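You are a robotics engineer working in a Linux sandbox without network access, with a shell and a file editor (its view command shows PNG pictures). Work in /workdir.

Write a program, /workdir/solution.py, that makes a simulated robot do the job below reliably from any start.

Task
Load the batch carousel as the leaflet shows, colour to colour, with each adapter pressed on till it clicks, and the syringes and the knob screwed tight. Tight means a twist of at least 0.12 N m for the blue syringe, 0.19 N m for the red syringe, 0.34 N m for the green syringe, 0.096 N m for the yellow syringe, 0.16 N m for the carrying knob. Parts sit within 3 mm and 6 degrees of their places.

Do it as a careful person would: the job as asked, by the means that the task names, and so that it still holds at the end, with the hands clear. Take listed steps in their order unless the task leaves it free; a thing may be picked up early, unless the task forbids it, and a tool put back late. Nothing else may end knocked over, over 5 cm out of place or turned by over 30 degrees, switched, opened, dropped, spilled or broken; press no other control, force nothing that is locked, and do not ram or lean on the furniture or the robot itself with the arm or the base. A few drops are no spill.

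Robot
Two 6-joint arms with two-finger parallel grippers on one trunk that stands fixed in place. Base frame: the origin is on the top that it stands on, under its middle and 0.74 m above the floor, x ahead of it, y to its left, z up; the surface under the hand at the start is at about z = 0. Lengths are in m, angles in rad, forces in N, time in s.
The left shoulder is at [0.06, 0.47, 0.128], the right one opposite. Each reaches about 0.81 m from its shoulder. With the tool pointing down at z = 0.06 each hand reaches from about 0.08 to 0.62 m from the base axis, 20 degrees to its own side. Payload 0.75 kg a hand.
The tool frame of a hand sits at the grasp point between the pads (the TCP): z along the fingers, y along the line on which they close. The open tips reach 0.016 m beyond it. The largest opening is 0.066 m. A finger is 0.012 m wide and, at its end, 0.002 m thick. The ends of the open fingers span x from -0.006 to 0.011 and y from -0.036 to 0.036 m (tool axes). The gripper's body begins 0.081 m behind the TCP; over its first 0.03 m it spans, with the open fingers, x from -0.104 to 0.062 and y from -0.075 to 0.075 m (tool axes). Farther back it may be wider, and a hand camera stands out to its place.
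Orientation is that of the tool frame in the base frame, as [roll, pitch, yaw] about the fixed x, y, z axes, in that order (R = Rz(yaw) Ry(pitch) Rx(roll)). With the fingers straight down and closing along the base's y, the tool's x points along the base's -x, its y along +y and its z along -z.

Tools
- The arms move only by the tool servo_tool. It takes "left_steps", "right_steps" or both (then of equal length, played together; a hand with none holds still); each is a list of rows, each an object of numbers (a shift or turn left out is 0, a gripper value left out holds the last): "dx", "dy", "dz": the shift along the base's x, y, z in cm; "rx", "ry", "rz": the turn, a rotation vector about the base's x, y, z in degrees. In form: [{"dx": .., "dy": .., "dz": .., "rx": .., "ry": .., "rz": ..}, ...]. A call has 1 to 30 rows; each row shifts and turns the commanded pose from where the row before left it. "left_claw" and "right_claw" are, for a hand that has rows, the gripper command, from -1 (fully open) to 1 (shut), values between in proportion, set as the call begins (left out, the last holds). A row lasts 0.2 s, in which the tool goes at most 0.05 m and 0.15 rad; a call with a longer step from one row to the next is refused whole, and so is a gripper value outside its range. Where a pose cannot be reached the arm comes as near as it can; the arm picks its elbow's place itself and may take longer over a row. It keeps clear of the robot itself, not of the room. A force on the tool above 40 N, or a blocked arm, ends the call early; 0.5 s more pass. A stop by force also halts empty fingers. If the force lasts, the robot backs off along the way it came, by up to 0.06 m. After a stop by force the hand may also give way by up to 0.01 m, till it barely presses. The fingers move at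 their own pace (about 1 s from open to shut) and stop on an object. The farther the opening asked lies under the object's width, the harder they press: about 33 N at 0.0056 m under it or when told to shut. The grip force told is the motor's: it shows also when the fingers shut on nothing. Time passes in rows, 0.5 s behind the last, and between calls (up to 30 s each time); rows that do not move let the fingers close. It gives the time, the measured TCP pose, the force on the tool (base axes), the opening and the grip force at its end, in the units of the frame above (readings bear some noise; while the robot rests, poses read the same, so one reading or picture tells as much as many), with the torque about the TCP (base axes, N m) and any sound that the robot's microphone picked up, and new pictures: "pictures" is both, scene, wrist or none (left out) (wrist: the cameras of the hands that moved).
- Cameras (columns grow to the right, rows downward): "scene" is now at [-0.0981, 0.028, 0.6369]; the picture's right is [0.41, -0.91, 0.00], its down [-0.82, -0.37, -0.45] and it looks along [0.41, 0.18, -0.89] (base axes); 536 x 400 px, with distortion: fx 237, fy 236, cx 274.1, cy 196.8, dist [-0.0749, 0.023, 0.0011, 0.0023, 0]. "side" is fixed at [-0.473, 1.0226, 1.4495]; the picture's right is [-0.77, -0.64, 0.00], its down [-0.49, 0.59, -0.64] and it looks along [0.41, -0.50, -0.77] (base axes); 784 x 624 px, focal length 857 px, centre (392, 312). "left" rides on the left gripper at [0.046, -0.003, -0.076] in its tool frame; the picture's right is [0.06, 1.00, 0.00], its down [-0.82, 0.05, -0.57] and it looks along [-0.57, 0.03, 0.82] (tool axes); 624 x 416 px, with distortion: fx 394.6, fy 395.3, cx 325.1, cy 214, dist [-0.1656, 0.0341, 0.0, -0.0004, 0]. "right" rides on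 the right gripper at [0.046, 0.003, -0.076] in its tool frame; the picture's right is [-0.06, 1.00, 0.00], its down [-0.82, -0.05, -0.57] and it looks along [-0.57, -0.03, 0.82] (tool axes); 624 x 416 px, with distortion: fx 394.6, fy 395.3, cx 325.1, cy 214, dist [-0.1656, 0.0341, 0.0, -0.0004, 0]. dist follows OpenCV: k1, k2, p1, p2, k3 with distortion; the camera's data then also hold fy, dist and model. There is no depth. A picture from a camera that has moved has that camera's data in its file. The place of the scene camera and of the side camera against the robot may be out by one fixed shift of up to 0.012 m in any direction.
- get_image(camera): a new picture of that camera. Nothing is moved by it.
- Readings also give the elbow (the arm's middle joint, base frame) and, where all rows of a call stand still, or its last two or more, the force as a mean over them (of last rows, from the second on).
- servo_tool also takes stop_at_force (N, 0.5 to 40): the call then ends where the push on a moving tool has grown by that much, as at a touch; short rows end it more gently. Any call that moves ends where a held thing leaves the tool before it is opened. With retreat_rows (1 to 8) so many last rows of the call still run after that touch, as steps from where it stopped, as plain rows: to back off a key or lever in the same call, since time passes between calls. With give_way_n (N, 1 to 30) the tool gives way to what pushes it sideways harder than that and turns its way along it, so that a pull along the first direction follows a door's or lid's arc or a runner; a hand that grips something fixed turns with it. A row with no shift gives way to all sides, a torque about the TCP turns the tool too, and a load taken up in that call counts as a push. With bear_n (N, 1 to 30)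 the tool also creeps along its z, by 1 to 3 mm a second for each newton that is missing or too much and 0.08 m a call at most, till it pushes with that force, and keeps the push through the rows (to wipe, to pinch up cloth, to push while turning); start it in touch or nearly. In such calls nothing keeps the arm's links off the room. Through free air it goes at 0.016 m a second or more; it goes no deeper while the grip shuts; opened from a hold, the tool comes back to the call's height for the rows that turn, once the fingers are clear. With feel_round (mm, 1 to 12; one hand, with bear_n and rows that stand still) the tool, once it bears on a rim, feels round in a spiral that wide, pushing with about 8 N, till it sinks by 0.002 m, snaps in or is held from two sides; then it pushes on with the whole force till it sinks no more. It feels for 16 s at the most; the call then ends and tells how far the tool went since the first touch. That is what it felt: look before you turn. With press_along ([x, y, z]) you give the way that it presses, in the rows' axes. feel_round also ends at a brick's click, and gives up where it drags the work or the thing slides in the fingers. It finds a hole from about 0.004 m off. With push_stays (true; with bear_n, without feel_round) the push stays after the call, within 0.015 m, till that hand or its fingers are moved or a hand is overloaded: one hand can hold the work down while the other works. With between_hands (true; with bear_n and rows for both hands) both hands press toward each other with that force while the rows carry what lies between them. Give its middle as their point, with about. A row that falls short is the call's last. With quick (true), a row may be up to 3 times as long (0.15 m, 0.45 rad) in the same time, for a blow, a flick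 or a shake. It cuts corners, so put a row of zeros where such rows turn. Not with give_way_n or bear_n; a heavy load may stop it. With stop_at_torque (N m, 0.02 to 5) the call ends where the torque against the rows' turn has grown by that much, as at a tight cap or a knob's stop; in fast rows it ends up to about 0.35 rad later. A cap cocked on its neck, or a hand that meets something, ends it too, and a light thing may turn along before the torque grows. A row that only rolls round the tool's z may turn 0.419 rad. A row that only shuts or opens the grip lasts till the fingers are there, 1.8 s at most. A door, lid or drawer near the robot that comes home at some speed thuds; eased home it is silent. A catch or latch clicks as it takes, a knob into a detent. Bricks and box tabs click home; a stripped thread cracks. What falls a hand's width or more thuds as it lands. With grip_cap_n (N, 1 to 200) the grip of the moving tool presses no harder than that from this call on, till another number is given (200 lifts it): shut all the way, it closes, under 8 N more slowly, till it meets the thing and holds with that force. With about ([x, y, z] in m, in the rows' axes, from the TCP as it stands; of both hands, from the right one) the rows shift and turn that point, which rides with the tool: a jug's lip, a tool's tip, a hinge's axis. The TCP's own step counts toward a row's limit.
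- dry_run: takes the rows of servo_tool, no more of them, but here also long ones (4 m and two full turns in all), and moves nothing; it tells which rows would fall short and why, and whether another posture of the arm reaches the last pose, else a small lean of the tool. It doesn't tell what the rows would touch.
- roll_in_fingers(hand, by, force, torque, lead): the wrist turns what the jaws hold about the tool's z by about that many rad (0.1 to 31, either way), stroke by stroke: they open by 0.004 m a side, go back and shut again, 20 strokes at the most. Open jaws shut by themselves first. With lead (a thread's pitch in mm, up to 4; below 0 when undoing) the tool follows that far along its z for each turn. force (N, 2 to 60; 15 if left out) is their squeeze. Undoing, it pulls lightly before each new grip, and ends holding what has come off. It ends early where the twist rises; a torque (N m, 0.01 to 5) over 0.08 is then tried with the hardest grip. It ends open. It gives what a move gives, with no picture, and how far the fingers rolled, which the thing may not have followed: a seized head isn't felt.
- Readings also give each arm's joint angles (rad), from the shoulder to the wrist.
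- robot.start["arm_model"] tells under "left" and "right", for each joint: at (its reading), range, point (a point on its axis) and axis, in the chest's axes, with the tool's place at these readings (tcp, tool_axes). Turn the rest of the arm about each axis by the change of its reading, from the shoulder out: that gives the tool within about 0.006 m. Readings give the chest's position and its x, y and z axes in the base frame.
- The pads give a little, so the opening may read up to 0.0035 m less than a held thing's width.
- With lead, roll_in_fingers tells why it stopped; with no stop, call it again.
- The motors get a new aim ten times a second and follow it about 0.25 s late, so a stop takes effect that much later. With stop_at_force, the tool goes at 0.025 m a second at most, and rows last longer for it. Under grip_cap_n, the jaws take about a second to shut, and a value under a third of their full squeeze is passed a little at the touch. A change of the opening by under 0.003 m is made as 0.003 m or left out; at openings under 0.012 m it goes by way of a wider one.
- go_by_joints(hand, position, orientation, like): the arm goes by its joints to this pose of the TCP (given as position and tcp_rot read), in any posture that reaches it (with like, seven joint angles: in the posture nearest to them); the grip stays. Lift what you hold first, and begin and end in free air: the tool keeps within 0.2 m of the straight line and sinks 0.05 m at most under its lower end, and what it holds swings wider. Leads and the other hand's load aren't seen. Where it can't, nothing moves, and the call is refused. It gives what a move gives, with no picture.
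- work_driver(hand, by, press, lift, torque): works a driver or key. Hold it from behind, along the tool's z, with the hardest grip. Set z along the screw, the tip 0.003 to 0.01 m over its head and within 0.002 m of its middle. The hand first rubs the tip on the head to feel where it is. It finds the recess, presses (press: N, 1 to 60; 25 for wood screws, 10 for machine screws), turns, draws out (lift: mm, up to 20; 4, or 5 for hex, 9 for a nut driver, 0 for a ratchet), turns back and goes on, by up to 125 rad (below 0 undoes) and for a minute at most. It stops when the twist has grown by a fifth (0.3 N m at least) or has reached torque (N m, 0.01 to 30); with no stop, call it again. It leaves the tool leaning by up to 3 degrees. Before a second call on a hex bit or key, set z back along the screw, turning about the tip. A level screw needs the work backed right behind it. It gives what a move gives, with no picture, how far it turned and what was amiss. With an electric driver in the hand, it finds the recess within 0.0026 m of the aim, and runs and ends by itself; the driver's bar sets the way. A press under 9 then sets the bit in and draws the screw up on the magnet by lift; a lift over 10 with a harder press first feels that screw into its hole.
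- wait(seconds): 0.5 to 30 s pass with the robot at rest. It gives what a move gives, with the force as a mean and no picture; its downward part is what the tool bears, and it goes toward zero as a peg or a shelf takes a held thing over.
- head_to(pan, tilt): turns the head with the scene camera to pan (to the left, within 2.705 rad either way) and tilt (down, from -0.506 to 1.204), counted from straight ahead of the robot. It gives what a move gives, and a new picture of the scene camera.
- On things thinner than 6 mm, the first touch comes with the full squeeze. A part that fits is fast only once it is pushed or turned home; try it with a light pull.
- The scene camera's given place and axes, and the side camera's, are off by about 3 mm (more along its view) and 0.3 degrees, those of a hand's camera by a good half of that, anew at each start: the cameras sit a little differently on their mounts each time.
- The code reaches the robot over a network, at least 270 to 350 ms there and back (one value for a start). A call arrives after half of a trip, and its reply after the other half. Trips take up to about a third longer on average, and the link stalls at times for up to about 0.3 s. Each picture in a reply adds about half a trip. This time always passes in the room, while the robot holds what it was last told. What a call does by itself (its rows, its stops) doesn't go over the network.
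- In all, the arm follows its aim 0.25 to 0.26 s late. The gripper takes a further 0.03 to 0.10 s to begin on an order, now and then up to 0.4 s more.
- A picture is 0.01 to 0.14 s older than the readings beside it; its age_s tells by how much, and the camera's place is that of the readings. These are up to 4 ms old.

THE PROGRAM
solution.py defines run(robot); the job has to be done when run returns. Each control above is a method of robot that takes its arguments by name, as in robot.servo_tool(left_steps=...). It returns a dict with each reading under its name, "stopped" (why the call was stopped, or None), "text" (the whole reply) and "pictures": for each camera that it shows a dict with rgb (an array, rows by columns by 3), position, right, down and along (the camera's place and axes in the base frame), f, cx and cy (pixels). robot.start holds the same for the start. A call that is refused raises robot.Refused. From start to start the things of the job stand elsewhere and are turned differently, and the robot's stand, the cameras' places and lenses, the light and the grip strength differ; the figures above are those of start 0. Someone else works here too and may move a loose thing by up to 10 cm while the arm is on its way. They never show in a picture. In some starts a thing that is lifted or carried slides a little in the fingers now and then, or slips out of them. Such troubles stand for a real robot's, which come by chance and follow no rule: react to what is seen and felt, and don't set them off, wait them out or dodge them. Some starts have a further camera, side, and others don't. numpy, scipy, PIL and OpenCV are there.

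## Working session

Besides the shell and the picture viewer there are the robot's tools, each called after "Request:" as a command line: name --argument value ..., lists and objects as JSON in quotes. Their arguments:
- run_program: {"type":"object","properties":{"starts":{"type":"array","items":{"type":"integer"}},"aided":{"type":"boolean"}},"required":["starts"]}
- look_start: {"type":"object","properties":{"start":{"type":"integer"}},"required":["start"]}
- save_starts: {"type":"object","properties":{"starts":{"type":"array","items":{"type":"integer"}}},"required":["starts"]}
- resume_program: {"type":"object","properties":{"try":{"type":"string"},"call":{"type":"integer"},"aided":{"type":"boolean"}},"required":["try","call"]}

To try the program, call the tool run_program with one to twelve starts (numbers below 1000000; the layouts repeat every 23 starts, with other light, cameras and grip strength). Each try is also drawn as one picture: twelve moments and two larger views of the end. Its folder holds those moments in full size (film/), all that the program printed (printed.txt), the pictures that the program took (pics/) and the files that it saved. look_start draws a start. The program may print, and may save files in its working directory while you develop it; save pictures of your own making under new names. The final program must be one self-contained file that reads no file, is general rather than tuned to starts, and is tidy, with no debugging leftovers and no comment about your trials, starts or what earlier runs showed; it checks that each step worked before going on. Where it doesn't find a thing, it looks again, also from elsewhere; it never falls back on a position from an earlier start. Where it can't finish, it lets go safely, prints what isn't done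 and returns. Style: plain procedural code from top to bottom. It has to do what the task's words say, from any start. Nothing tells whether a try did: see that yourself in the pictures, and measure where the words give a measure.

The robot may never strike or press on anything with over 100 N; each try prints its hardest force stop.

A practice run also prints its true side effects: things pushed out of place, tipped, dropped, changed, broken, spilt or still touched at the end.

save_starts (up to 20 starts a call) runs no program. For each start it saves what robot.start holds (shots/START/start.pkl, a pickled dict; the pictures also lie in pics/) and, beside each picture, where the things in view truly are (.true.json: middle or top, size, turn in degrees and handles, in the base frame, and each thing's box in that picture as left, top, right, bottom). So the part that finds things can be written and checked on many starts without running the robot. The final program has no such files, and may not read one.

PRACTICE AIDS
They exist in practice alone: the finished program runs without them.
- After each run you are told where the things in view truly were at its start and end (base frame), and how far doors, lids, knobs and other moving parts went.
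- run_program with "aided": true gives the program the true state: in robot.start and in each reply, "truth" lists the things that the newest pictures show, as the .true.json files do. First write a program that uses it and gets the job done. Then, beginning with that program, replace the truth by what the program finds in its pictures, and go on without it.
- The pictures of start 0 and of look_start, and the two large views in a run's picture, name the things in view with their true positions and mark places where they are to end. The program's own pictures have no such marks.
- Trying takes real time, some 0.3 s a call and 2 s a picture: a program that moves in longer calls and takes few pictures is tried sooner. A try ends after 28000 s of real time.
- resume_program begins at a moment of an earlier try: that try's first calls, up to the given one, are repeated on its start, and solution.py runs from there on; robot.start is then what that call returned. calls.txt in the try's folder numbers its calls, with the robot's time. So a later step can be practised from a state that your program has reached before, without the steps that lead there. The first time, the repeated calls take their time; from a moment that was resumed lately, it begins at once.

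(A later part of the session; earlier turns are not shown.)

```bash
cd /workdir; cat src/p1* src/p2* src/p3*
```

```text
from functools import cache
from itertools import product

import cv2
import numpy as np
from scipy.optimize import least_squares
from scipy.spatial import cKDTree
from scipy.spatial.distance import cdist
from scipy.spatial.transform import Rotation

# ---------------------------------------------------------------- poses

UP = np.array([0.0, 0.0, 1.0])


def frame(R=None, p=(0, 0, 0)):
    T = np.eye(4)
    if R is not None:
        T[:3, :3] = R
    T[:3, 3] = p
    return T


def rot(w):
    return cv2.Rodrigues(np.array(w, float))[0]


def rotvec(R):
    return Rotation.from_matrix(R).as_rotvec()


def rot_y(a):
    c, s = np.cos(a), np.sin(a)
    return np.array([[c, 0, s], [0, 1, 0], [-s, 0, c]])


def rot_z(a):
    c, s = np.cos(a), np.sin(a)
    return np.array([[c, -s, 0], [s, c, 0], [0, 0, 1]])


def inv(T):
    return frame(T[:3, :3].T, -T[:3, :3].T @ T[:3, 3])


def apply(T, points):
    return np.asarray(points, float) @ T[:3, :3].T + T[:3, 3]


def length(v):
    return np.linalg.norm(v, axis=-1)


def unit(v):
    v = np.asarray(v, float)
    return v / np.maximum(length(v), 1e-12)[..., None]


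def small(x):
    """The pose of a shift and a rotation vector."""
    return frame(rot(x[3:6]), x[:3])


def six(T):
    return np.r_[T[:3, 3], rotvec(T[:3, :3])]


def moved(T, shift):
    return frame(T[:3, :3], T[:3, 3] + shift)


def raised(T, height):
    return moved(T, UP * height)


def swing(a, b):
    """The least rotation that takes direction a to direction b."""
    axis = np.cross(a, b)
    if length(axis) < 1e-9 and np.dot(a, b) < 0:
        return rot(np.pi * unit(np.cross(a, [0.6, 0.48, 0.64])))
    return rot(unit(axis) * np.arctan2(length(axis), np.dot(a, b)))


def backed(T, distance):
    """A tool pose drawn back along its fingers."""
    return moved(T, -distance * T[:3, 2])


def spun(T, angle):
    return T @ frame(rot_z(angle))


def lean_of(T):
    """The angle between a pose's z and the way up."""
    return np.arccos(np.clip(T[2, 2], -1, 1))


def angles(step):
    return np.radians(np.arange(-180, 180, step))


def heading(v):
    return np.arctan2(v[1], v[0])


def level(angle):
    return np.array([np.cos(angle), np.sin(angle), 0.0])


def wrap(angle):
    return (angle + np.pi) % (2 * np.pi) - np.pi


def pointing(yaw, pitch=0.0):
    """Tool axes with the fingers down, then swung out toward the heading yaw by pitch."""
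    return rot_z(yaw) @ rot_y(-pitch) @ np.diag([-1.0, 1.0, -1.0])


# ---------------------------------------------------------------- shapes of the parts

RED, GREEN, BLUE, YELLOW, TABLE, WHITE, METAL, GLASS, RUBBER, BLACK = range(10)
COLOURS = {"yellow": YELLOW, "green": GREEN, "red": RED, "blue": BLUE}
PAINT = np.array([[200, 45, 40], [35, 140, 75], [40, 95, 180], [225, 170, 35], [150] * 3,
                  [220] * 3, [160] * 3, [120] * 3, [100] * 3, [40] * 3], float)
TINT = PAINT - PAINT.mean(1, keepdims=True)
RING_ANGLE = {"green": 45, "red": 135, "blue": 225, "yellow": 315}
RING_CIRCLE, PLATE_RADIUS, PLATE_TOP = 0.0663, 0.1, 0.018

# The height of each part's foot when it is in place, and how far it goes into or over what takes it.
SEAT = {"knob": 0.034, "cup": 0.018, "vial": 0.023, "adapter": 0.0705, "syringe": 0.0919, "stack": 0.0919}
ENTRY = {"knob": 0.014, "cup": 0.0075, "vial": 0.019, "adapter": 0.0095, "syringe": 0.0076, "stack": 0.019}

# Where the middle of each part's paint lies along its axis, and how the part may rest: the lean of its axis
# in degrees and the height of that middle. The likeliest rest comes first.
MIDDLE = {"knob": 0.056, "cup": 0.013, "vial": 0.02, "adapter": 0.008, "syringe": 0.064, "stack": 0.064, "socket": 0.025}
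RESTS = {"knob": [(84, 0.0147), (0, 0.056), (180, 0.0106)], "cup": [(0, 0.013), (90, 0.021), (180, 0.011)],
         "vial": [(0, 0.02), (90, 0.015)], "adapter": [(0, 0.008), (90, 0.0143), (125, 0.0148)],
         "syringe": [(90, 0.0095), (0, 0.072)], "stack": [(92, 0.011), (0, 0.133)], "socket": [(0, 0.025)]}


def solid(*corners):
    """A body of revolution: corners of its profile as (radius, height) in mm, each with the material that follows."""
    a = np.array(corners, float)
    profile = a[:, :2] / 1000
    passed = np.r_[0, np.cumsum(length(np.diff(profile, axis=0)))]
    marks = np.linspace(0, passed[-1], int(passed[-1] / 0.004) + 2)
    skin = [r * level(angle) + z * UP
            for r, z in zip(np.interp(marks, passed, profile[:, 0]), np.interp(marks, passed, profile[:, 1]))
            for angle in np.linspace(0, 2 * np.pi, int(2 * np.pi * r / 0.004) + 1, endpoint=False)]
    return {"profile": profile, "material": a[:-1, 2].astype(int), "skin": np.array(skin)}


@cache
def shape_of(kind, c=BLACK):
    if kind == "cup":
        return solid((0, 0, c), (19.5, 0, c), (21, 1.5, c), (21, 24, c), (17.5, 24, c), (15.9, 22.4, c),
                     (15.9, 5, c), (0, 5, c))
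    if kind == "vial":
        return solid((0, 0, GLASS), (15, 0, GLASS), (15, 5.8, c), (15, 37.6, GLASS), (15, 39, GLASS), (8, 46, GLASS),
                     (8, 49.5, GLASS), (10, 49.5, GLASS), (10, 56, GLASS), (9, 57, METAL), (4.3, 57, RUBBER),
                     (0, 57, RUBBER))
    if kind == "adapter":
        return solid((0, 0, c), (14.25, 0, c), (14.25, 13.5, c), (7, 15.6, WHITE), (7, 21.4, WHITE),
                     (3.2, 21.4, WHITE), (3.2, 29, WHITE), (0, 29, WHITE))
    if kind == "syringe":
        return solid((0, 0, WHITE), (6.05, 0, WHITE), (6.05, 7.5, WHITE), (8.5, 10.8, WHITE), (8.5, 39.8, c),
                     (8.5, 82.4, WHITE), (10.5, 82.4, WHITE), (10.5, 85.4, WHITE), (4.5, 85.4, c), (4.5, 95.7, c),
                     (9.2, 95.7, c), (9.2, 98, c), (0, 98, c))
    if kind == "socket":
        return solid((13, 6, RUBBER), (13, 31.5, TABLE), (9.5, 31.5, BLACK), (9.5, 8, BLACK), (0, 8, BLACK))
    return solid((0, 0, BLACK), (4.2, 0, METAL), (10.3, 0, METAL), (10.3, 15.5, METAL), (7.2, 19.7, METAL),
                 (7.2, 45.7, BLACK), (10.7, 45.7, BLACK), (15, 50, BLACK), (15, 64.1, BLACK), (12.5, 66.6, BLACK),
                 (0, 66.6, BLACK))


def placed(T, bodies):
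    return [(body, T @ pose) for body, pose in bodies]


@cache
def bodies_of(kind, colour):
    """A part as a list of (solid, pose); a stack is a syringe with its adapter and vial on it."""
    kinds = ("syringe", "adapter", "vial") if kind == "stack" else (kind,)
    return [(shape_of(k, COLOURS.get(colour, BLACK)), raised(frame(), SEAT[k] - SEAT[kind] if k != kind else 0))
            for k in kinds]


def points_on(bodies):
    return np.vstack([apply(T, body["skin"]) for body, T in bodies])


@cache
def skin_of(kind):
    """Points on a part's surface, with the wings of a syringe's flange."""
    points = points_on(bodies_of(kind, None))
    wings = [0.015 * level(a) + 0.084 * UP for a in angles(20) if abs(np.sin(a)) > 0.6]
    return np.vstack([points, wings]) if kind in ("syringe", "stack") else points


def ring_place(colour):
    return RING_CIRCLE * level(np.radians(RING_ANGLE[colour])) + UP * PLATE_TOP


CAROUSEL = [(solid((0, 2, METAL), (100, 2, METAL), (100, 17.4, WHITE), (99.4, 18, WHITE), (0, 18, WHITE)), frame()),
            (solid((12, 18, METAL), (12, 34, METAL), (4, 34, METAL), (4, 47, METAL), (3, 48, METAL), (0, 48, METAL)), frame())]
CAROUSEL += [(solid((27.8, 0, c), (27.8, 7.5, c), (22.9, 7.5, c), (21.9, 6.5, c), (21.9, 0, c)),
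              frame(None, ring_place(colour))) for colour, c in COLOURS.items()]


# ---------------------------------------------------------------- pictures and outline fitting

def make_view(picture):
    """A white-balanced picture with its lens data."""
    rgb = picture["rgb"].astype(np.float32)
    some = rgb[::3, ::3].reshape(-1, 3)
    bright = some.mean(1)
    grey = (bright > 80) & (some.max(1) < 245) & (np.ptp(some, axis=1) < 0.3 * bright)
    cast = np.median(some[grey] / bright[grey, None], axis=0) if grey.sum() > 200 else np.ones(3)
    u, _, v = np.linalg.svd(np.column_stack([picture["right"], picture["down"], picture["along"]]))
    return {"image": cv2.GaussianBlur(rgb / cast.astype(np.float32), (0, 0), 0.7),
            "free": np.full(rgb.shape[:2], 99, np.float32), "pose": frame(u @ v, picture["position"]),
            "f": np.array([picture["f"], picture.get("fy", picture["f"])]),
            "centre": np.array([picture["cx"], picture["cy"]]) - 0.5,
            "dist": np.array(picture.get("dist", np.zeros(5)), float)}


def distance_from_fingers(view, opening):
    """For each pixel of a hand's picture, how many pixels it lies from that hand's fingers."""
    covered = np.zeros(view["free"].shape, np.uint8)
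    for side in (-1, 1):
        corners = [(x * breadth, side * (opening / 2 + y), z) for x in (-1, 1)
                   for z, breadth, ys in ((0.018, 0.008, (-0.001, 0.005)), (-0.035, 0.028, (0.002, 0.034)),
                                          (-0.06, 0.028, (0.003, 0.045))) for y in ys]
        pixels = project(view, apply(inv(view["in_tool"]), corners))
        cv2.fillConvexPoly(covered, cv2.convexHull(pixels.astype(np.int32)), 1)
    dull = (view["image"].max(2) < 85) & (np.ptp(view["image"], axis=2) < 22)
    fingers = cv2.morphologyEx(covered & dull, cv2.MORPH_OPEN, np.ones((3, 3)))
    return cv2.distanceTransform(1 - fingers, cv2.DIST_L2, 3)


def project(view, points):
    """Pixels of points given in the camera's frame."""
    x = points[..., :2] / np.maximum(points[..., 2:], 1e-3)
    k1, k2, p1, p2, k3 = view["dist"]
    r2 = np.minimum((x ** 2).sum(-1, keepdims=True), 2.5)
    a, b = x[..., :1], x[..., 1:]
    skew = np.concatenate([2 * p1 * a * b + p2 * (r2 + 2 * a * a), p1 * (r2 + 2 * b * b) + 2 * p2 * a * b], -1)
    return (x * (1 + r2 * (k1 + r2 * (k2 + r2 * k3))) + skew) * view["f"] + view["centre"]


def rays(view, pixels):
    """Lines of sight of pixels in the camera's frame."""
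    pixels = np.asarray(pixels, float)
    x = (pixels - view["centre"]) / view["f"]
    one = np.ones(pixels.shape[:-1] + (1,))
    for _ in range(10):
        x = x + (pixels - project(view, np.concatenate([x, one], -1))) / view["f"]
    return np.concatenate([x, one], -1)


def sample(image, pixels):
    grid = pixels.astype(np.float32).reshape(-1, pixels.shape[-2], 2)
    values = cv2.remap(image, grid, None, cv2.INTER_LINEAR, borderMode=cv2.BORDER_REPLICATE)
    return values.reshape(pixels.shape[:-1] + image.shape[2:])


def cast_rays(sights, bodies):
    """Depth and material that lines of sight meet among (solid, pose in the camera's frame) bodies."""
    depth, material = np.full(len(sights), np.inf), np.full(len(sights), TABLE)
    for body, T in bodies:
        eye, d, profile = -T[:3, :3].T @ T[:3, 3], sights @ T[:3, :3], body["profile"]
        middle = (profile[:, 1].max() + profile[:, 1].min()) / 2
        away = eye - UP * middle
        size = (profile[:, 0] ** 2 + (profile[:, 1] - middle) ** 2).max()
        near = np.nonzero(away @ away - (d @ away) ** 2 / (d * d).sum(1) < size * 1.01)[0]
        if not len(near):
            continue
        d = d[near]
        (r0, z0), (r1, z1) = profile[:-1].T, profile[1:].T
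        flat = np.abs(z1 - z0) < 1e-7
        slope = (r1 - r0) / np.where(flat, 1, z1 - z0)
        r, dr = r0 + slope * (eye[2] - z0), slope * d[:, 2:]
        a = (d[:, :2] ** 2).sum(1, keepdims=True) - dr * dr
        b = (d[:, :2] @ eye[:2])[:, None] - r * dr
        with np.errstate(all="ignore"):
            root = np.sqrt(b * b - a * (eye[:2] @ eye[:2] - r * r))
            t = np.stack([(-b - root) / a, (-b + root) / a])
            z = eye[2] + t * d[:, 2:]
            wall = np.where((t > 0) & (z >= np.minimum(z0, z1)) & (z <= np.maximum(z0, z1)), t, np.inf).min(0)
            t = (z0 - eye[2]) / d[:, 2:]
            r = np.hypot(eye[0] + t * d[:, :1], eye[1] + t * d[:, 1:2])
            face = np.where((t > 0) & (r >= np.minimum(r0, r1)) & (r <= np.maximum(r0, r1)), t, np.inf)
        t = np.where(flat, face, wall)
        first, t = t.argmin(1), t.min(1)
        closer = t < depth[near]
        depth[near[closer]], material[near[closer]] = t[closer], body["material"][first[closer]]
    return depth, material


def outline(view, body, T, gap):
    """Points on a body's rims and side contours, gap pixels apart, with their tangents (its own frame)."""
    profile, eye, out = body["profile"], -T[:3, :3].T @ T[:3, 3], []
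    for i, (r, z) in enumerate(profile):
        density = view["f"][0] / max(length(eye - UP * z), 0.03) / gap
        if r > 0:
            a = np.linspace(0, 2 * np.pi, int(np.clip(2 * np.pi * r * density, 12, 160)), endpoint=False)
            out.append(np.column_stack([r * np.cos(a), r * np.sin(a), a * 0 + z, -np.sin(a), np.cos(a), a * 0]))
        dr, dz = profile[min(i + 1, len(profile) - 1)] - profile[i]
        if abs(dz) < 1e-6:
            continue
        cosine = (dz * r - dr * (z - eye[2])) / (dz * max(length(eye[:2]), 1e-6))
        if abs(cosine) < 1:
            count = max(1, int(np.hypot(dr, dz) * density))
            share = (np.arange(count)[:, None] + 0.5) / count
            for a in heading(eye) + np.arccos(cosine) * np.array([1, -1]):
                step = dr * level(a) + dz * UP
                out.append(np.hstack([r * level(a) + z * UP + share * step, share * 0 + unit(step)]))
    return np.vstack(out)


def edges(view, bodies, use, gap=3.0):
    """Where the first `use` bodies should show a border between two materials."""
    lines = [outline(view, body, T, gap) for body, T in bodies[:use]]
    owner = np.repeat(np.arange(len(lines)), [len(line) for line in lines])
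    own = np.vstack(lines)[:, :3]
    points = np.vstack([apply(T, line[:, :3]) for line, (_, T) in zip(lines, bodies)])
    ahead = points + 1e-4 * np.vstack([line[:, 3:] @ T[:3, :3].T for line, (_, T) in zip(lines, bodies)])
    pixels = project(view, points)
    keep = (points[:, 2] > 0.02) & (pixels > 3).all(1) & (pixels < np.array(view["free"].shape[::-1]) - 4).all(1)
    owner, own, points, ahead, pixels = owner[keep], own[keep], points[keep], ahead[keep], pixels[keep]
    normal = unit((project(view, ahead) - pixels)[:, ::-1] * [1, -1])
    sights = points / points[:, 2:]
    across = unit(np.cross(ahead / ahead[:, 2:] - sights, UP)) / view["f"][0]
    depth, material = cast_rays(np.vstack([sights + k * across for k in (-0.05, 0.05, -2.5, 2.5)]), bodies)
    depth, material = depth.reshape(4, -1), material.reshape(4, -1)
    look = np.where(material[:2].min(0) < TABLE, np.minimum(material, TABLE), material)
    keep = (depth[:2].min(0) > points[:, 2] - 0.003) & (look[0] != look[1]) & (look[:2] == look[2:]).all(0)
    keep &= (material[:2].min(0) < TABLE) | (material[:2] != GLASS).all(0)
    before, after = material[0, keep], material[1, keep]
    tinted = np.minimum(before, after) < TABLE
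    step = PAINT[after, 0] - PAINT[before, 0]
    return {"owner": owner[keep], "own": own[keep], "pixels": pixels[keep], "normal": normal[keep], "tinted": tinted,
            "contrast": np.where(tinted[:, None], unit(TINT[after] - TINT[before]), np.sign(step)[:, None] / 3),
            "signed": tinted | ((before != METAL) & (after != METAL)) | (np.maximum(before, after) >= RUBBER)}


def find_edges(view, edge, reach):
    """The picture's nearest matching border along each edge normal, with a weight."""
    s = np.arange(-reach - 1.5, reach + 1.6, 0.5)
    pixels = edge["pixels"][:, None] + s[None, :, None] * edge["normal"][:, None]
    values = (sample(view["image"], pixels) * edge["contrast"][:, None]).sum(2)
    rise, s = (values[:, 4:] - values[:, :-4]) / 2, s[2:-2]
    rise = np.where(edge["signed"][:, None], rise, np.abs(rise))
    peak = (rise[:, 1:-1] >= rise[:, :-2]) & (rise[:, 1:-1] > rise[:, 2:]) & (sample(view["free"], pixels)[:, 3:-3] > 4)
    score = np.where(peak, rise[:, 1:-1], 0) * np.exp(-0.5 * (s[1:-1] / (0.8 * reach)) ** 2)
    j, i = score.argmax(1) + 1, np.arange(len(score))
    a, b, c = rise[i, j - 1], rise[i, j], rise[i, j + 1]
    offset = s[j] + 0.5 * np.clip(0.5 * (a - c) / np.minimum(a - 2 * b + c, -1e-6), -1, 1)
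    return edge["pixels"] + offset[:, None] * edge["normal"], np.where(score.max(1) > 3, np.minimum(b / 12, 1), 0)


def fit_outline(view, scene, spread, use, reaches):
    """Fits the numbers x of scene(x), a list of bodies, to the picture; spread tells how far from 0 they may lie.

    Gives x, the share of the outline that matches, and the number of outline points in sight."""
    x = np.zeros(len(spread))
    for reach in reaches:
        edge = edges(view, scene(x), use)
        if len(edge["owner"]) < 8:
            return x, 0.0, 0
        found, weight = find_edges(view, edge, reach)

        def misses(numbers):
            poses = np.array([T for _, T in scene(numbers)[:use]])[edge["owner"]]
            points = np.einsum("nij,nj->ni", poses[:, :3, :3], edge["own"]) + poses[:, :3, 3]
            return ((project(view, points) - found) * edge["normal"]).sum(1)

        miss = misses(x)
        slopes = np.column_stack([misses(x + d) - miss for d in np.diag(spread / 1000)]) * 1000
        step = np.zeros(len(x))
        for k in range(6):
            w = weight / (1 + ((miss + slopes @ step) / max(0.6, reach / 3 * 0.8 ** k)) ** 2) ** 2
            step = -np.linalg.solve(slopes.T @ (slopes * w[:, None]) + np.eye(len(x)),
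                                    slopes.T @ (w * miss) + x / spread)
        x = x + step * spread
    in_sight = sample(view["free"], edge["pixels"]) > 4
    matches = (np.abs(miss + slopes @ step) < 1.2) & (weight > 0) & in_sight
    return x, matches.sum() / max(in_sight.sum(), 1), in_sight.sum()


def best_turn(view, bodies, use, reach):
    """The small turn of the camera's frame that lays an outline best on the picture, and the contrast along it."""
    edge = edges(view, bodies, use, gap=7)
    if len(edge["owner"]) < 8:
        return frame(), 0.0
    best = np.zeros(2)
    for step, span in ((3, reach), (1, 3)):
        steps = np.arange(-span, span + 1, step)
        shifts = np.stack(np.meshgrid(steps, steps), -1).reshape(-1, 2) + best
        pixels, half = edge["pixels"] + shifts[:, None], (step / 2 + 1) * edge["normal"]
        rise = ((sample(view["image"], pixels + half) - sample(view["image"], pixels - half)) * edge["contrast"]).sum(2)
        rise = np.clip(np.where(edge["signed"], rise, 0.3 * np.abs(rise)), -40, 40)
        contrast = (rise * (sample(view["free"], pixels) > 3)).mean(1)
        best = shifts[contrast.argmax()]
    middle = edge["pixels"].mean(0)
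    return frame(swing(rays(view, middle), rays(view, middle + best))), contrast.max()


def fit_pose(view, bodies, pose, pivot, spread, others=(), reaches=(8, 4, 2)):
    """Fits a thing's pose to a picture by shifting it along, and turning it about, the axes of the frame `pivot`.

    Gives the pose, the share of the outline that matches, and the number of outline points in sight."""
    camera, local = inv(view["pose"]), inv(pivot) @ pose
    others = placed(camera, others)
    x, quality, count = fit_outline(view, lambda x: placed(camera @ pivot @ small(x) @ local, bodies) + others,
                                    np.maximum(spread, 1e-6), len(bodies), reaches)
    return pivot @ small(x) @ local, quality, count


def carousel_in_view(view, guess):
    """The empty carousel's pose in the camera's frame, from a rough guess, and how well it fits."""
    for span in (60, 12):
        guess = best_turn(view, placed(guess, CAROUSEL), len(CAROUSEL), span)[0] @ guess
    x, quality, _ = fit_outline(view, lambda x: placed(guess @ small(x), CAROUSEL), np.array([0.01] * 3 + [0.06] * 3),
                                len(CAROUSEL), (16, 12, 8, 5, 3, 2))
    return guess @ small(x), quality
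```

```bash
cd /workdir; cat src/p4* src/p5*
```

```text
# ---------------------------------------------------------------- the arms

SHOULDER = {"left": np.array([0.06, 0.47, 0.128]), "right": np.array([0.06, -0.47, 0.128])}
UPPER_ARM, FOREARM, HAND, CRANK = np.hypot(0.3, 0.06), 0.3, 0.1997, np.arctan2(0.06, 0.3)
JOINT_LOW = np.array([-2.9, -1.7, 0.42, -2.6, 0.2, -3.0])
JOINT_HIGH = np.array([2.9, 1.17, 2.95, 2.6, 2.1, 3.0])
JOINT_PLAY = np.array([4.5, 8.5, 8.5, 4.0, 4.0, 4.5]) / 1000
OPENING = 0.066
LENS, SIGHT = np.array([0.046, 0.0, -0.076]), unit([-0.33, 0, 0.94])

state = {}


class Trouble(Exception):
    """A step did not work out."""


def chain(hand, q):
    """The tool's pose at joint angles q, with a point on each joint's axis and the axes."""
    turret = rot_z(q[0])
    forearm = turret @ rot_y(q[1] + q[2])
    elbow = SHOULDER[hand] + UPPER_ARM * (turret @ rot_y(q[1] + CRANK))[:, 2]
    wrist = elbow + FOREARM * forearm[:, 2]
    rolled = forearm @ rot_z(q[3])
    R = rolled @ rot_y(q[4]) @ rot_z(q[5])
    return (frame(R, wrist + HAND * R[:, 2]), np.array([SHOULDER[hand], SHOULDER[hand], elbow, wrist, wrist, wrist]),
            np.array([UP, turret[:, 1], turret[:, 1], forearm[:, 2], rolled[:, 1], R[:, 2]]))


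def forward(hand, q):
    return chain(hand, q)[0]


def backward(hand, T):
    """Joint angles for a tool pose, elbow up; the arm is stretched where the pose is out of reach."""
    wrist = T[:3, 3] - HAND * T[:3, 2] - SHOULDER[hand]
    lean = np.arccos(wrist[2] / length(wrist))
    d = np.clip(length(wrist), 0.02, UPPER_ARM + FOREARM - 1e-6)
    shoulder = lean - np.arccos((UPPER_ARM ** 2 + d * d - FOREARM ** 2) / (2 * UPPER_ARM * d)) - CRANK
    forearm = lean + np.arccos((FOREARM ** 2 + d * d - UPPER_ARM ** 2) / (2 * FOREARM * d))
    M = (rot_z(heading(wrist)) @ rot_y(forearm)).T @ T[:3, :3]
    return np.array([heading(wrist), shoulder, forearm - shoulder, np.arctan2(M[1, 2], M[0, 2]),
                     np.arccos(np.clip(M[2, 2], -1, 1)), np.arctan2(M[2, 1], -M[2, 0])])


def told_pose(hand):
    reading = state["reading"]
    return frame(Rotation.from_euler("xyz", reading[hand + "_tcp_rot"]).as_matrix(), reading[hand + "_position"])


def joints(hand):
    return state["joints"][hand].copy()


def true_pose(hand, q, errors=None):
    """The tool's real pose at read joint angles. Errors: six joint offsets, the base's shift, the camera's seat."""
    errors = state["errors"][hand] if errors is None else errors
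    return moved(forward(hand, q + errors[:6]), errors[6:9])


def tool(hand):
    return true_pose(hand, joints(hand))


def joints_for(hand, T):
    errors = state["errors"][hand]
    q = backward(hand, moved(T, -errors[6:9])) - errors[:6]
    q[5] = wrap(q[5])
    return q


def in_range(q):
    return bool((q >= JOINT_LOW).all() and (q <= JOINT_HIGH).all())


def width(hand):
    return state["reading"][hand + "_width"]


def ask(control, **arguments):
    """Calls a control of the robot and keeps its readings."""
    reply = getattr(state["robot"], control)(**arguments)
    if "left_position" in reply:
        note_readings(reply)
    return reply


def note_readings(reply):
    state["reading"] = reply
    state["heard"] += str(reply.get("heard") or "")
    state["joints"] = {hand: backward(hand, told_pose(hand)) for hand in SHOULDER}


def aimed(hand):
    """The joint angles that the arm is commanded to; it rests a little off them."""
    return backward(hand, state["aim"][hand])


def play(hand, path, **options):
    """Leads the arm's command through a list of joint angles; tells whether the asked stop on torque ended it."""
    rows = []
    for q in path:
        a, b = state["aim"][hand], forward(hand, q)
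        step = np.r_[(b[:3, 3] - a[:3, 3]) * 100, np.degrees(rotvec(b[:3, :3] @ a[:3, :3].T))]
        count = int(max(length(step[:3]) / 4.9, length(step[3:]) / 8.5)) + 1
        rows += [dict(zip(("dx", "dy", "dz", "rx", "ry", "rz"), (step / count).tolist()))] * count
        state["aim"][hand] = b
    while rows:
        batch, rows = rows[:30], rows[30:]
        stopped = ask("servo_tool", **{hand + "_steps": batch}, pictures="none", **options)["stopped"]
        if stopped:
            state["aim"][hand] = told_pose(hand)
            if "stop_at_torque" in options and "torque" in stopped:
                return True
            raise Trouble(f"the {hand} arm was stopped: {stopped}")
    return False


def paced(hand, way, speed):
    """A dense list of joint angles thinned to one a row, easing in and out."""
    poses = [forward(hand, q) for q in way]
    cost = [max(length(b[:3, 3] - a[:3, 3]) / (0.2 * speed), length(rotvec(b[:3, :3] @ a[:3, :3].T)) / 0.135, 1e-6)
            for a, b in zip(poses, poses[1:])]
    passed = np.r_[0, np.cumsum(cost)]
    count = int(passed[-1]) + (3 if passed[-1] > 1 else 1)
    rates = np.minimum(np.minimum(np.arange(count) + 1, count - np.arange(count)) / 3, 1)
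    marks = np.r_[0, np.cumsum(rates)] / rates.sum() * passed[-1]
    return np.column_stack([np.interp(marks, passed, column) for column in np.transpose(way)])


def follow(hand, way, speed=0.2):
    """Moves along joint angles, leading each joint by its friction play and easing the lead off at the end."""
    path = paced(hand, way, speed)
    moving = np.ptp(path, axis=0) > 0.0009
    lead = np.sign(np.diff(path, axis=0)) * JOINT_PLAY * moving
    path[:, ~moving] = path[0, ~moving]
    path += aimed(hand) - path[0]
    play(hand, [*(path[1:] + lead), path[-1] + lead[-1], path[-1] + lead[-1], path[-1]])


def joint_line(a, b):
    return np.linspace(a, b, int(np.abs(b - a).max() / 0.08) + 2)


def straight_line(hand, a, b):
    """Joint angles that take the tool straight from joint angles a to b."""
    A, B = forward(hand, a), forward(hand, b)
    turn = rotvec(B[:3, :3] @ A[:3, :3].T)
    count = int(max(length(B[:3, 3] - A[:3, 3]) / 0.01, length(turn) / 0.08)) + 2
    return np.unwrap([backward(hand, frame(rot(turn * s) @ A[:3, :3], A[:3, 3] + s * (B[:3, 3] - A[:3, 3])))
                      for s in np.linspace(0, 1, count)], axis=0)


def off_by(hand, T):
    """How far the tool is from a pose, in m; a degree counts as much as a millimetre."""
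    miss = six(inv(tool(hand)) @ T)
    return max(length(miss[:3]), length(miss[3:]) * 0.057)


def go_straight(hand, T, speed=0.1, within=np.inf):
    """Moves straight to a pose; with `within`, corrects till the tool is that near."""
    for _ in range(5):
        follow(hand, straight_line(hand, joints(hand), joints_for(hand, T)), speed)
        if off_by(hand, T) < within:
            break


def set_fingers(hand, opening):
    if opening == 0 or abs(width(hand) - opening) > 0.002:
        claw = float(np.clip(1 - 2 * opening / OPENING, -1, 1))
        ask("servo_tool", **{hand + "_steps": [{}], hand + "_claw": claw}, pictures="none")


def camera_pose(hand, view, errors=None):
    errors = state["errors"][hand] if errors is None else errors
    return true_pose(hand, view["joints"], errors) @ small(errors[9:]) @ view["mount"]


def snap(hand):
    """A new picture of a hand's camera, with the camera's real pose in the tool's frame and in the room."""
    view = make_view(ask("get_image", camera=hand)["pictures"][hand])
    view["mount"] = state["mount"][hand]
    view["joints"] = state["joints"][hand] = backward(hand, view["pose"] @ inv(view["mount"]))
    view["pose"] = camera_pose(hand, view)
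    view["in_tool"] = small(state["errors"][hand][9:]) @ view["mount"]
    view["free"] = distance_from_fingers(view, width(hand))
    return view


def looking_at(point, R, distance):
    """The tool pose with axes R that shows a point between the fingers, that far from the camera."""
    return frame(R, point - R @ (LENS + distance * SIGHT))


# ---------------------------------------------------------------- finding things in pictures

def colour_mask(image, c):
    """Where a picture shows one of the four paints."""
    tint = image - image.mean(-1, keepdims=True)
    strength = length(tint)
    return (tint @ unit(TINT[c]) > 0.93 * strength) & (strength > 0.28 * image.mean(-1) + 6)


def on_level(view, pixels, height):
    """Where lines of sight meet a level."""
    sights, eye = rays(view, pixels) @ view["pose"][:3, :3].T, view["pose"][:3, 3]
    return eye + sights * (height - eye[2]) / np.minimum(sights[..., 2:], -1e-3)


def find_carousel(view):
    """The carousel's pose from its four rings anywhere in a picture, or None."""
    cell, xs, ys = 0.003, np.arange(-0.1, 0.8, 0.003), np.arange(-0.6, 0.8, 0.003)
    places = np.stack(np.broadcast_arrays(xs[:, None], ys[None], PLATE_TOP + 0.005), -1)
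    plan = sample(view["image"], project(view, apply(inv(view["pose"]), places)))
    radius = np.hypot(*np.mgrid[-12:13, -12:13]) * cell
    ring, hole = np.abs(radius - 0.025) < 0.003, radius < 0.016
    rings = {colour: cv2.filter2D(colour_mask(plan, c).astype(np.float32), -1, ring / ring.sum() - hole / hole.sum())
             for colour, c in COLOURS.items()}
    best, pose = 0.0, None
    for yaw in np.radians(np.arange(0, 360, 4)):
        score = sum(np.roll(np.maximum(rings[colour], 0), -np.rint(rot_z(yaw) @ ring_place(colour) / cell)[:2].astype(int),
                            (0, 1)) for colour in COLOURS)
        if score.max() > best:
            i, j = np.unravel_index(score.argmax(), score.shape)
            best, pose = score.max(), frame(rot_z(yaw), [xs[i], ys[j], 0])
    state["dbg"] = best  #DBG
    return pose if best > 1.1 else None


def resting_pose(kind, middle, yaw, lean):
    """The pose of a part that has its paint's middle at a point and leans toward a heading."""
    R = rot_z(yaw) @ rot_y(lean)
    return frame(R, middle - MIDDLE[kind] * R[:, 2])


def middle_of(kind, pose):
    return apply(pose, UP * MIDDLE[kind])


def share_in_sight(view, kind, pose):
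    """How much of a part lies within the picture and not behind the fingers."""
    pixels = project(view, apply(inv(view["pose"]) @ pose, skin_of(kind)[::5]))
    inside = (pixels > 3).all(1) & (pixels < np.array(view["free"].shape[::-1]) - 4).all(1)
    return (inside & (sample(view["free"], pixels) > 3)).mean()


def shifted_onto(view, kind, colour, pose, reach):
    """A pose shifted on its level so that the outline lies best on the picture, and the contrast along it."""
    seen, bodies = inv(view["pose"]) @ pose, bodies_of(kind, colour)
    turn, contrast = best_turn(view, placed(seen, bodies), len(bodies), reach)
    middle = middle_of(kind, pose)
    return moved(pose, on_level(view, project(view, middle_of(kind, turn @ seen)), middle[2]) - middle), contrast


def fit_resting(view, kind, colour, pose, others=(), give=0.001):
    """Fits a resting part to a picture; a lying one may also be higher or lower by about `give`."""
    lying = 0.02 < lean_of(pose) < 3.12
    spread = [0.005, 0.005, give, 20 * give, 20 * give, 0.1] if lying else [0.005, 0.005, 0.0002, 0, 0, 0]
    return fit_pose(view, bodies_of(kind, colour), pose, frame(None, middle_of(kind, pose)), spread, others)


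def blobs(view, c):
    """Middles of the patches of a paint, or of black."""
    if c == BLACK:
        dark = view["image"].max(2) < 0.5 * np.median(view["image"][view["free"] > 0])
        mask = dark & (np.ptp(view["image"], axis=2) < 12) & (view["free"] > 3)
    else:
        mask = colour_mask(view["image"], c)
    mask = cv2.morphologyEx(mask.astype(np.uint8), cv2.MORPH_OPEN, np.ones((4, 4)))
    density = cv2.GaussianBlur(mask.astype(np.float32), (0, 0), 7)
    density += cv2.GaussianBlur(density, (0, 0), 10) / 10
    peaks = (density == cv2.dilate(density, np.ones((21, 21)))) & (density > 0.25)
    return np.argwhere(peaks)[:, ::-1].astype(float)


def explain(view, pixel, colour, rests, others):
    """The part, of (kind, lean, height) rests, that best explains a patch of paint: its quality, kind and pose."""
    guesses = [(0.0, None, None)]
    for kind, lean, height in rests:
        middle = on_level(view, pixel, height)
        poses = [resting_pose(kind, middle, yaw, np.radians(lean)) for yaw in (angles(20) if lean % 180 else [0])]
        tries = [shifted_onto(view, kind, colour, pose, 9 if lean % 180 else 15)
                 for pose in poses if share_in_sight(view, kind, pose) > 0.7]
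        for pose, _ in sorted(tries, key=lambda t: -t[1])[:2]:
            pose, quality, count = fit_resting(view, kind, colour, pose, others)
            guesses.append((quality * share_in_sight(view, kind, pose) * min(count / 25, 1), kind, pose))
    return max(guesses, key=lambda guess: guess[0])


def features(view):
    """Lines of sight of a picture's distinct spots, in the room's axes, with their descriptions."""
    grey = np.clip(view["image"].mean(2), 0, 255).astype(np.uint8)
    spots, looks = cv2.SIFT_create(contrastThreshold=0.02).detectAndCompute(grey, (view["free"] > 6).astype(np.uint8))
    sights = unit(rays(view, np.array([spot.pt for spot in spots]).reshape(-1, 2)) @ view["pose"][:3, :3].T)
    return view["pose"][:3, 3], sights, looks


def triangulate(first, second):
    """Points that two pictures' features have in common."""
    (a, u, look_a), (b, v, look_b) = first, second
    if min(len(u), len(v)) < 2:
        return np.zeros((0, 3))
    pairs = np.array([(m.queryIdx, m.trainIdx) for m, n in cv2.BFMatcher().knnMatch(look_a, look_b, k=2)
                      if m.distance < 0.75 * n.distance], int).reshape(-1, 2)
    u, v = u[pairs[:, 0]], v[pairs[:, 1]]
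    across = np.cross(u, v)
    square = np.maximum((across ** 2).sum(1), 1e-9)
    s, t = (np.cross(b - a, v) * across).sum(1) / square, (np.cross(b - a, u) * across).sum(1) / square
    good = (np.abs(unit(across) @ (b - a)) < 0.003) & (square > 0.01) & (np.minimum(s, t) > 0.1) & (s < 0.8)
    return (a + s[:, None] * u)[good]


def upright_things(points):
    """Points on the leaflets, filled in from the planes that many seen points lie in, and on other tall things."""
    points, filled, random = points[points[:, 2] > 0.03], [], np.random.default_rng(0)
    while len(points) > 60:
        triples = points[random.integers(len(points), size=(600, 3))]
        normals = unit(np.cross(triples[:, 1] - triples[:, 0], triples[:, 2] - triples[:, 0]))
        within = np.abs(points @ normals.T - (triples[:, 0] * normals).sum(1)) < 0.005
        within &= (np.abs(normals[:, 2]) < 0.7) & (length(normals) > 0.5)
        chosen = within[:, within.sum(0).argmax()]
        board = densest_group(points[chosen])
        if len(board) < 60:
            break
        centre = board.mean(0)
        normal = np.linalg.svd(board - centre, full_matrices=False)[2][2]
        across = unit(np.cross(UP, normal))
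        slope = np.cross(normal, across)
        u, v = (board - centre) @ across, (board - centre) @ slope
        filled += [centre + a * across + b * slope for a in np.arange(u.min() - 0.02, u.max() + 0.025, 0.008)
                   for b in np.arange(-centre[2] / slope[2], v.max() + 0.025, 0.008)]
        points = points[~chosen]
    points = points[points[:, 2] > 0.065]
    crowded = (cdist(points, points) < 0.02).sum(1) > 5
    return np.vstack([np.reshape(filled, (-1, 3)), points[crowded]])


def densest_group(points):
    """The points that hang together with the most crowded one."""
    near = cdist(points, points) < 0.045
    near &= near.sum(1) > 4
    group = near[near.sum(1).argmax()] if len(points) else np.zeros(0, bool)
    for _ in range(20):
        group = near[group].any(0)
    return points[group]
```

```bash
cd /workdir; cat src/p6* src/p7*
```

```text
# ---------------------------------------------------------------- what is where

def seat_of(part):
    """A part's pose when it is in place."""
    place = ring_place(part["colour"])[:2] if part["colour"] else (0, 0)
    return state["carousel"] @ frame(None, [*place, SEAT[part["kind"]]])


def pose_of(part):
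    """Where a part is believed to be, or None."""
    if part["hand"]:
        return tool(part["hand"]) @ inv(part["grip"])
    return seat_of(part) if part["seated"] else part["pose"]


def load_of(hand):
    return next((part for part in state["parts"] if part["hand"] == hand), None)


def other(hand):
    return "right" if hand == "left" else "left"


def known_parts(without):
    return [part for part in state["parts"] + state["sockets"]
            if pose_of(part) is not None and not any(part is skipped for skipped in without)]


def known_bodies(*without):
    """The carousel and the parts, as they may hide each other in a picture."""
    return placed(state["carousel"], CAROUSEL) + [
        body for part in known_parts(without) for body in placed(pose_of(part), bodies_of(part["kind"], part["colour"]))]


# ---------------------------------------------------------------- keeping clear

ROBOT_POINTS = points_on(
    [(solid((48, 0, BLACK), (48, 70, BLACK), (30, 80, BLACK), (30, 500, BLACK)), frame(rot_y(-0.15)))]
    + [(solid((105, 20, BLACK), (65, 25, BLACK), (50, 160, BLACK)), frame(None, point * [1, 1, 0]))
       for point in SHOULDER.values()])
FARTHEST = np.array([0.7, 0.65])
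NOWHERE = np.array([[0, 0, 9.0, 0]])


@cache
def hand_spheres(millimetres):
    """Spheres (x, y, z, radius) that fill a gripper opened so far, in its tool frame."""
    spheres = [(x, y, -0.1, 0.023) for x in (-0.015, 0.015) for y in np.linspace(-0.056, 0.056, 5)]
    spheres += [(-0.078, 0, -0.107, 0.034), (-0.045, 0, -0.12, 0.03), (0.047, 0, -0.09, 0.021),
                (0, 0, -0.135, 0.042), (0, 0, -0.17, 0.042)]
    back = 0.001
    while back < 0.08:
        radius = 0.001 + 0.25 * back
        breadth = min(0.006 + 0.36 * back, 0.026) - radius
        spheres += [(x * breadth, side * (millimetres / 2000 + 0.04 * back + radius), 0.016 - back, radius)
                    for x in (-1, 0, 1) for side in (-1, 1)]
        back += 0.002 + radius
    return np.array(spheres)


def hand_shape(opening, part=None):
    """The spheres of a gripper and of the part that it holds."""
    spheres = hand_spheres(round(opening * 1000))
    if part is None:
        return spheres
    points = apply(inv(part["grip"]), skin_of(part["kind"])[::9])
    return np.vstack([spheres, np.column_stack([points, np.full(len(points), 0.002)])])


def arm_spheres(hand, q, shape):
    """The spheres of a hand and its forearm in the room."""
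    errors = state["errors"][hand]
    T, points, _ = chain(hand, q + errors[:6])
    centres = np.vstack([apply(T, shape[:, :3]), np.linspace(points[2], points[3], 6)]) + errors[6:9]
    return np.column_stack([centres, np.r_[shape[:, 3], [0.04] * 6]])


def surroundings(*without):
    """A search tree of points on all that stands about."""
    points = [ROBOT_POINTS, state["upright"], points_on(placed(state["carousel"], CAROUSEL))]
    points += [apply(pose_of(part), skin_of(part["kind"])) for part in known_parts(without) if not part["hand"]]
    return cKDTree(np.vstack(points), balanced_tree=False)


def clearance(hand, way, shape, room, floor, other_arm=None):
    """For each set of joint angles, the least gap to the room, the other arm and the floor, which counts threefold."""
    if other_arm is None:
        other_arm = arm_spheres(other(hand), joints(other(hand)), hand_shape(width(other(hand)), load_of(other(hand))))
    spheres = np.vstack([arm_spheres(hand, q, shape) for q in way])
    centres = spheres[:, :3]
    gaps = np.min([room.query(centres, distance_upper_bound=0.07)[0], (FARTHEST - centres[:, :2]).min(1),
                   (cdist(centres, other_arm[:, :3]) - other_arm[:, 3]).min(1)], axis=0) - spheres[:, 3]
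    return np.minimum(gaps, 3 * (centres[:, 2] - spheres[:, 3] - floor)).reshape(len(way), -1).min(1)


def cheapest(options, surcharge, limit):
    """Of (cost, ...) options the one that is cheapest with its surcharge, which takes longer to work out, or None."""
    choice = None
    for cost, *option in sorted(options, key=lambda option: option[0]):
        if cost >= limit:
            break
        total = cost + surcharge(*option)
        if total < limit:
            limit, choice = total, option
    state["dbg"] = limit  #DBG
    return choice


def strain(way):
    """A cost for joint angles near their limits; endless beyond them."""
    margin = np.minimum(np.array(way) - JOINT_LOW, JOINT_HIGH - np.array(way)).min(0)
    if margin.min() < 0 or np.ptp(way, axis=0).max() > 1.5:
        return np.inf
    return np.exp(-margin / 0.2) @ [0.5, 0.5, 0.8, 0.5, 0.3, 0.2] + 0.02 * abs(way[0][5])


def hardship(hand, poses, shape, room, floor, wanted, other_arm=None):
    """A cost for taking tool poses: for strained joints, and for gaps narrower than wanted."""
    way = [joints_for(hand, T) for T in poses]
    cost = strain(way)
    if cost == np.inf:
        return cost
    return cost + 1.5 * max(1 - clearance(hand, way, shape, room, floor, other_arm).min() / wanted, 0) ** 2


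def detours(hand, start, goal):
    """Lists of stops from start to goal: the direct one, and many by way of random higher places."""
    random = np.random.default_rng(1)
    yield [start, goal]
    for _, shares in product(range(60), ((0.5,), (0,), (1,), (0, 1), (0, 0.5, 1))):
        size, stops = random.uniform(0.02, 0.16), [start]
        for share in shares:
            q = start + share * (goal - start)
            shift = size * random.normal([0, 0, 0.7], 0.4)
            stop = np.r_[backward(hand, moved(forward(hand, q), shift))[:5], q[5]]
            stops.append(np.clip(stop, JOINT_LOW, JOINT_HIGH))
        yield stops + [goal]


def travel(hand, goal):
    """Moves an arm and its load to joint angles by a way that keeps clear of everything."""
    ends, room, shape = np.array([joints(hand), goal]), surroundings(), hand_shape(width(hand), load_of(hand))
    end_gaps = clearance(hand, ends, shape, room, 0.012)
    weights = np.array([1, 1, 1, 0.5, 0.5, 0.1])

    def risk(stops):
        way = np.vstack([joint_line(a, b) for a, b in zip(stops, stops[1:])])
        needed = np.minimum((end_gaps - 0.004 + 0.05 * cdist(way * weights, ends * weights)).min(1), 0.025)
        return 200 * max((needed - clearance(hand, way, shape, room, 0.012)).max(), 0)

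    direct = length((ends[1] - ends[0]) * weights)
    routes = [(length(np.diff(stops, axis=0) * weights).sum() - direct + 0.1 * (len(stops) - 2), stops)
              for stops in detours(hand, *ends)]
    route = cheapest(routes, risk, 4)
    if route is None:
        raise Trouble(f"no clear way for the {hand} arm")
    if len(route[0]) > 2: print("   detour", hand, len(route[0]), round(state["dbg"], 2), (end_gaps * 1000).round())  #DBG
    for stop in route[0][1:]:
        follow(hand, joint_line(joints(hand), stop))


def travel_to(hand, T):
    travel(hand, joints_for(hand, T))


# ---------------------------------------------------------------- calibration

def over_table(hand, turn, reach, pitch=0, look=0):
    """Joint angles that hold a hand high over the table: its arm is turned, and it looks aside, by so many degrees."""
    R = pointing(np.radians(turn + look), np.radians(pitch))
    return joints_for(hand, frame(R, SHOULDER[hand] + reach * level(np.radians(turn)) + UP * 0.125))


def aside(hand):
    return over_table(hand, 0 if hand == "left" else 35, 0.24)


def step_aside(hand):
    if np.abs(joints(hand) - aside(hand)).max() > 0.1:
        travel(hand, aside(hand))


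def carousel_poses(hand, centre):
    """Tool poses that show the carousel from many sides; the right hand has to look from afar."""
    yaw = heading(centre - SHOULDER[hand])
    if hand == "left":
        return [looking_at(centre, pointing(yaw + np.radians(turn), np.radians(pitch)), distance)
                for turn, pitch, distance in ((0, 0, 0.28), (0, -22, 0.24), (90, -25, 0.25), (90, 20, 0.25),
                                              (0, 20, 0.25), (-90, 20, 0.25), (-90, -25, 0.25))]
    poses = []
    for turn, pitch, spin in ((0, 23, 0), (-15, 26, 60), (0, 36, 0), (12, 26, -60)):
        R = pointing(yaw + np.radians(turn), np.radians(pitch)) @ rot(SIGHT * np.radians(spin))
        choices = [looking_at(centre, R, distance) for distance in np.arange(0.3, 0.6, 0.02)]
        poses += [T for T in choices if in_range(joints_for(hand, T))][:1]
    return poses


def fit_errors(hand, sightings):
    """Fits an arm's errors to sightings of the carousel. The left arm defines the room, so it also places the carousel."""
    if hand == "left":
        spread = np.r_[0, 0.008, 0.008, [0.05] * 3, 0, 0, 0.003, [0.002] * 3, [0.003] * 3, 0.02, 0.02, 0, 0, 0, 0.05]
    else:
        spread = np.r_[0.02, 0.006, 0.006, [0.05] * 3, 0.008, 0.008, 0.003, [0.002] * 3, [0.003] * 3, [0] * 6]
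    noise = np.array([0.0004] * 3 + [0.002] * 3) * (1 if hand == "left" else 2)

    def misses(x):
        carousel = inv(state["carousel"] @ small((x * spread)[15:]))
        return np.array([six(carousel @ camera_pose(hand, view, (x * spread)[:15]) @ T) / noise for view, T in sightings])

    x = least_squares(lambda x: np.r_[misses(x).ravel(), x], np.zeros(21), loss="soft_l1", f_scale=2).x
    print("calibrated", hand, len(sightings), np.sqrt((misses(x) ** 2).mean()).round(2))  #DBG
    state["errors"][hand] = (x * spread)[:15]
    state["carousel"] = state["carousel"] @ small((x * spread)[15:])


def calibrate(hand):
    """Finds where a hand and its camera really are against their readings; tells whether that worked."""
    sightings = []
    for T in carousel_poses(hand, state["carousel"][:3, 3] + UP * 0.024):
        follow(hand, joint_line(joints(hand), joints_for(hand, T)))
        tag("cal")  #DBG
        view = snap(hand)
        seen, quality = carousel_in_view(view, inv(view["pose"]) @ state["carousel"])
        if quality > 0.65:
            sightings.append(({"joints": view["joints"], "mount": view["mount"]}, seen))
    follow(hand, joint_line(joints(hand), aside(hand)))
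    if len(sightings) >= 3:
        fit_errors(hand, sightings)
    return len(sightings) >= 3


# ---------------------------------------------------------------- looking for parts

SURVEY = {"left": [(0, 0.2, 20, -90), (-40, 0.2, 20, -90), (-70, 0.32, 20, -90), (-50, 0.38, 0, -90), (-40, 0.38, 10, 0),
                   (-25, 0.28, 15, 0), (-10, 0.36, 20, 0), (-10, 0.32, 0, 45), (-60, 0.26, 0, 45), (-120, 0.2, 20, 90),
                   (-50, 0.2, 20, 90), (-40, 0.32, 0, 90), (-20, 0.2, 10, 90)],
          "right": [(24, 0.28, 20, 0), (36, 0.42, 0, 0), (44, 0.44, 10, 0), (44, 0.44, 0, 45), (44, 0.32, 10, 45),
                    (60, 0.26, 0, 45)]}


def new_part(kind, colour=None):
    return {"name": f"{colour} {kind}" if colour else kind, "kind": kind, "colour": colour, "pose": None, "merit": 0,
            "last seen": None, "hand": None, "seated": False, "tight": False, "done": False, "failures": 0}


def scan(view, wanted, fallen):
    """Looks for loose parts in a picture and keeps the best sighting of each; `fallen` allows any rest."""
    wanted = [part for part in wanted if part["merit"] < 0.7]
    for colour in dict.fromkeys(part["colour"] for part in wanted):
        parts = {part["kind"]: part for part in wanted if part["colour"] == colour}
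        c, others = COLOURS.get(colour, BLACK), known_bodies(*wanted)
        rests = [(kind, *rest) for kind in parts for rest in RESTS[kind][:None if fallen or kind == "syringe" else 1]]
        pixels = blobs(view, c)
        for pixel in pixels[cast_rays(rays(view, pixels), placed(inv(view["pose"]), others))[1] != c]:
            spot = on_level(view, pixel, 0.015)
            distance = length(spot - view["pose"][:3, 3])
            if distance > 0.56 or spot[1] < -0.33:
                continue
            on_plate = length(spot - state["carousel"][:3, 3]) < PLATE_RADIUS
            quality, kind, pose = explain(view, pixel, colour, [
                (kind, lean, height + PLATE_TOP * on_plate) for kind, lean, height in rests], others)
            if "log" in state: state["log"].append((quality, kind, colour, spot, distance))  #DBG
            if quality > 0.62 and quality - 0.5 * distance > parts[kind]["merit"]:
                parts[kind].update(pose=pose, merit=quality - 0.5 * distance)


def scan_sockets(view):
    """Adds the rack's sockets that a picture shows."""
    for pixel in blobs(view, BLACK):
        spot = on_level(view, pixel, MIDDLE["socket"])
        if length(spot - view["pose"][:3, 3]) < 0.5 and all(length(spot - s["pose"][:3, 3]) > 0.038 for s in state["sockets"]):
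            quality, _, pose = explain(view, pixel, None, [("socket", *RESTS["socket"][0])], [])
            if quality > 0.68:
                state["sockets"].append(dict(new_part("socket"), pose=pose))


def survey():
    """Looks the table over with both hands: for the parts, and for what stands in the way."""
    points = []
    for hand, stops in SURVEY.items():
        earlier = []
        for stop in stops:
            follow(hand, joint_line(joints(hand), over_table(hand, *stop)))
            tag("survey")  #DBG
            view = snap(hand)
            scan_sockets(view)
            scan(view, state["parts"], False)
            earlier.append(features(view))
            points += [triangulate(before, earlier[-1]) for before in earlier[:-1]]
        follow(hand, joint_line(joints(hand), aside(hand)))
    state["upright"] = upright_things(np.vstack(points))


def look_at(point, count):
    """Pictures of a place from up to so many sides, one after the other, each by the hand that suits."""
    room, shape, used = surroundings(), hand_shape(OPENING), []
    for _ in range(count):
        options = []
        for hand, turn, pitch, distance in product(SHOULDER, angles(45), np.radians([-20, 0, 20, 35]), (0.24, 0.3, 0.38)):
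            T = looking_at(point, pointing(heading(point - SHOULDER[hand]) + turn, pitch), distance)
            sight = T[:3, :3] @ SIGHT
            if not load_of(hand) and all(length(sight - before) > 0.3 for before in used):
                options.append((3 * (distance - 0.24) + 1 + sight[2], hand, T))
        choice = cheapest(options, lambda hand, T: hardship(hand, [T], shape, room, 0.02, 0.03, NOWHERE), 1.6)
        if choice is None:
            return
        hand, T = choice
        used.append(T[:3, :3] @ SIGHT)
        step_aside(other(hand))
        travel_to(hand, T)
        set_fingers(hand, OPENING)
        tag("look")  #DBG
        yield snap(hand)


def look_everywhere():
    for hand, stops in SURVEY.items():
        step_aside(other(hand))
        for stop in stops:
            travel(hand, over_table(hand, *stop))
            tag("everywhere")  #DBG
            yield snap(hand)


def lose(part):
    """Forgets where a part is, but for the place where it was last seen."""
    part.update({"last seen": middle_of(part["kind"], pose_of(part)) * [1, 1, 0], "pose": None, "merit": 0,
                 "hand": None, "seated": False})


def search(part):
    """Looks for a part around where it was last seen, then all over the table."""
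    near = look_at(part["last seen"], 4) if part["last seen"] is not None else []
    for views in (near, look_everywhere()):
        for view in views:
            scan(view, [part], True)
            if part["merit"] > 0.6:
                break
        if part["pose"] is not None:
            print("   found", part["name"], (middle_of(part["kind"], part["pose"]) * 1000).round(), np.degrees(lean_of(part["pose"])).round(), round(part["merit"], 2))  #DBG
            return
    raise Trouble(f"the {part['name']} is nowhere to be seen")


def still_there(view, part, reach=18):
    """Fits a loose part anew to a near picture; tells whether it was found about where it was believed to be."""
    kind, colour, others = part["kind"], part["colour"], known_bodies(part)
    pose = shifted_onto(view, kind, colour, part["pose"], reach)[0]
    for give in (0.003, 0.001):
        pose, quality, count = fit_resting(view, kind, colour, pose, others, give)
    print("   see", part["name"], ((middle_of(kind, pose) - middle_of(kind, part["pose"])) * 1000).round(1), round(middle_of(kind, pose)[2] * 1000, 1), np.degrees(lean_of(pose)).round(), round(quality, 2), count)  #DBG
    if quality > 0.55 and count > 30:
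        part["pose"] = pose
    return quality > 0.55 and count > 30
```

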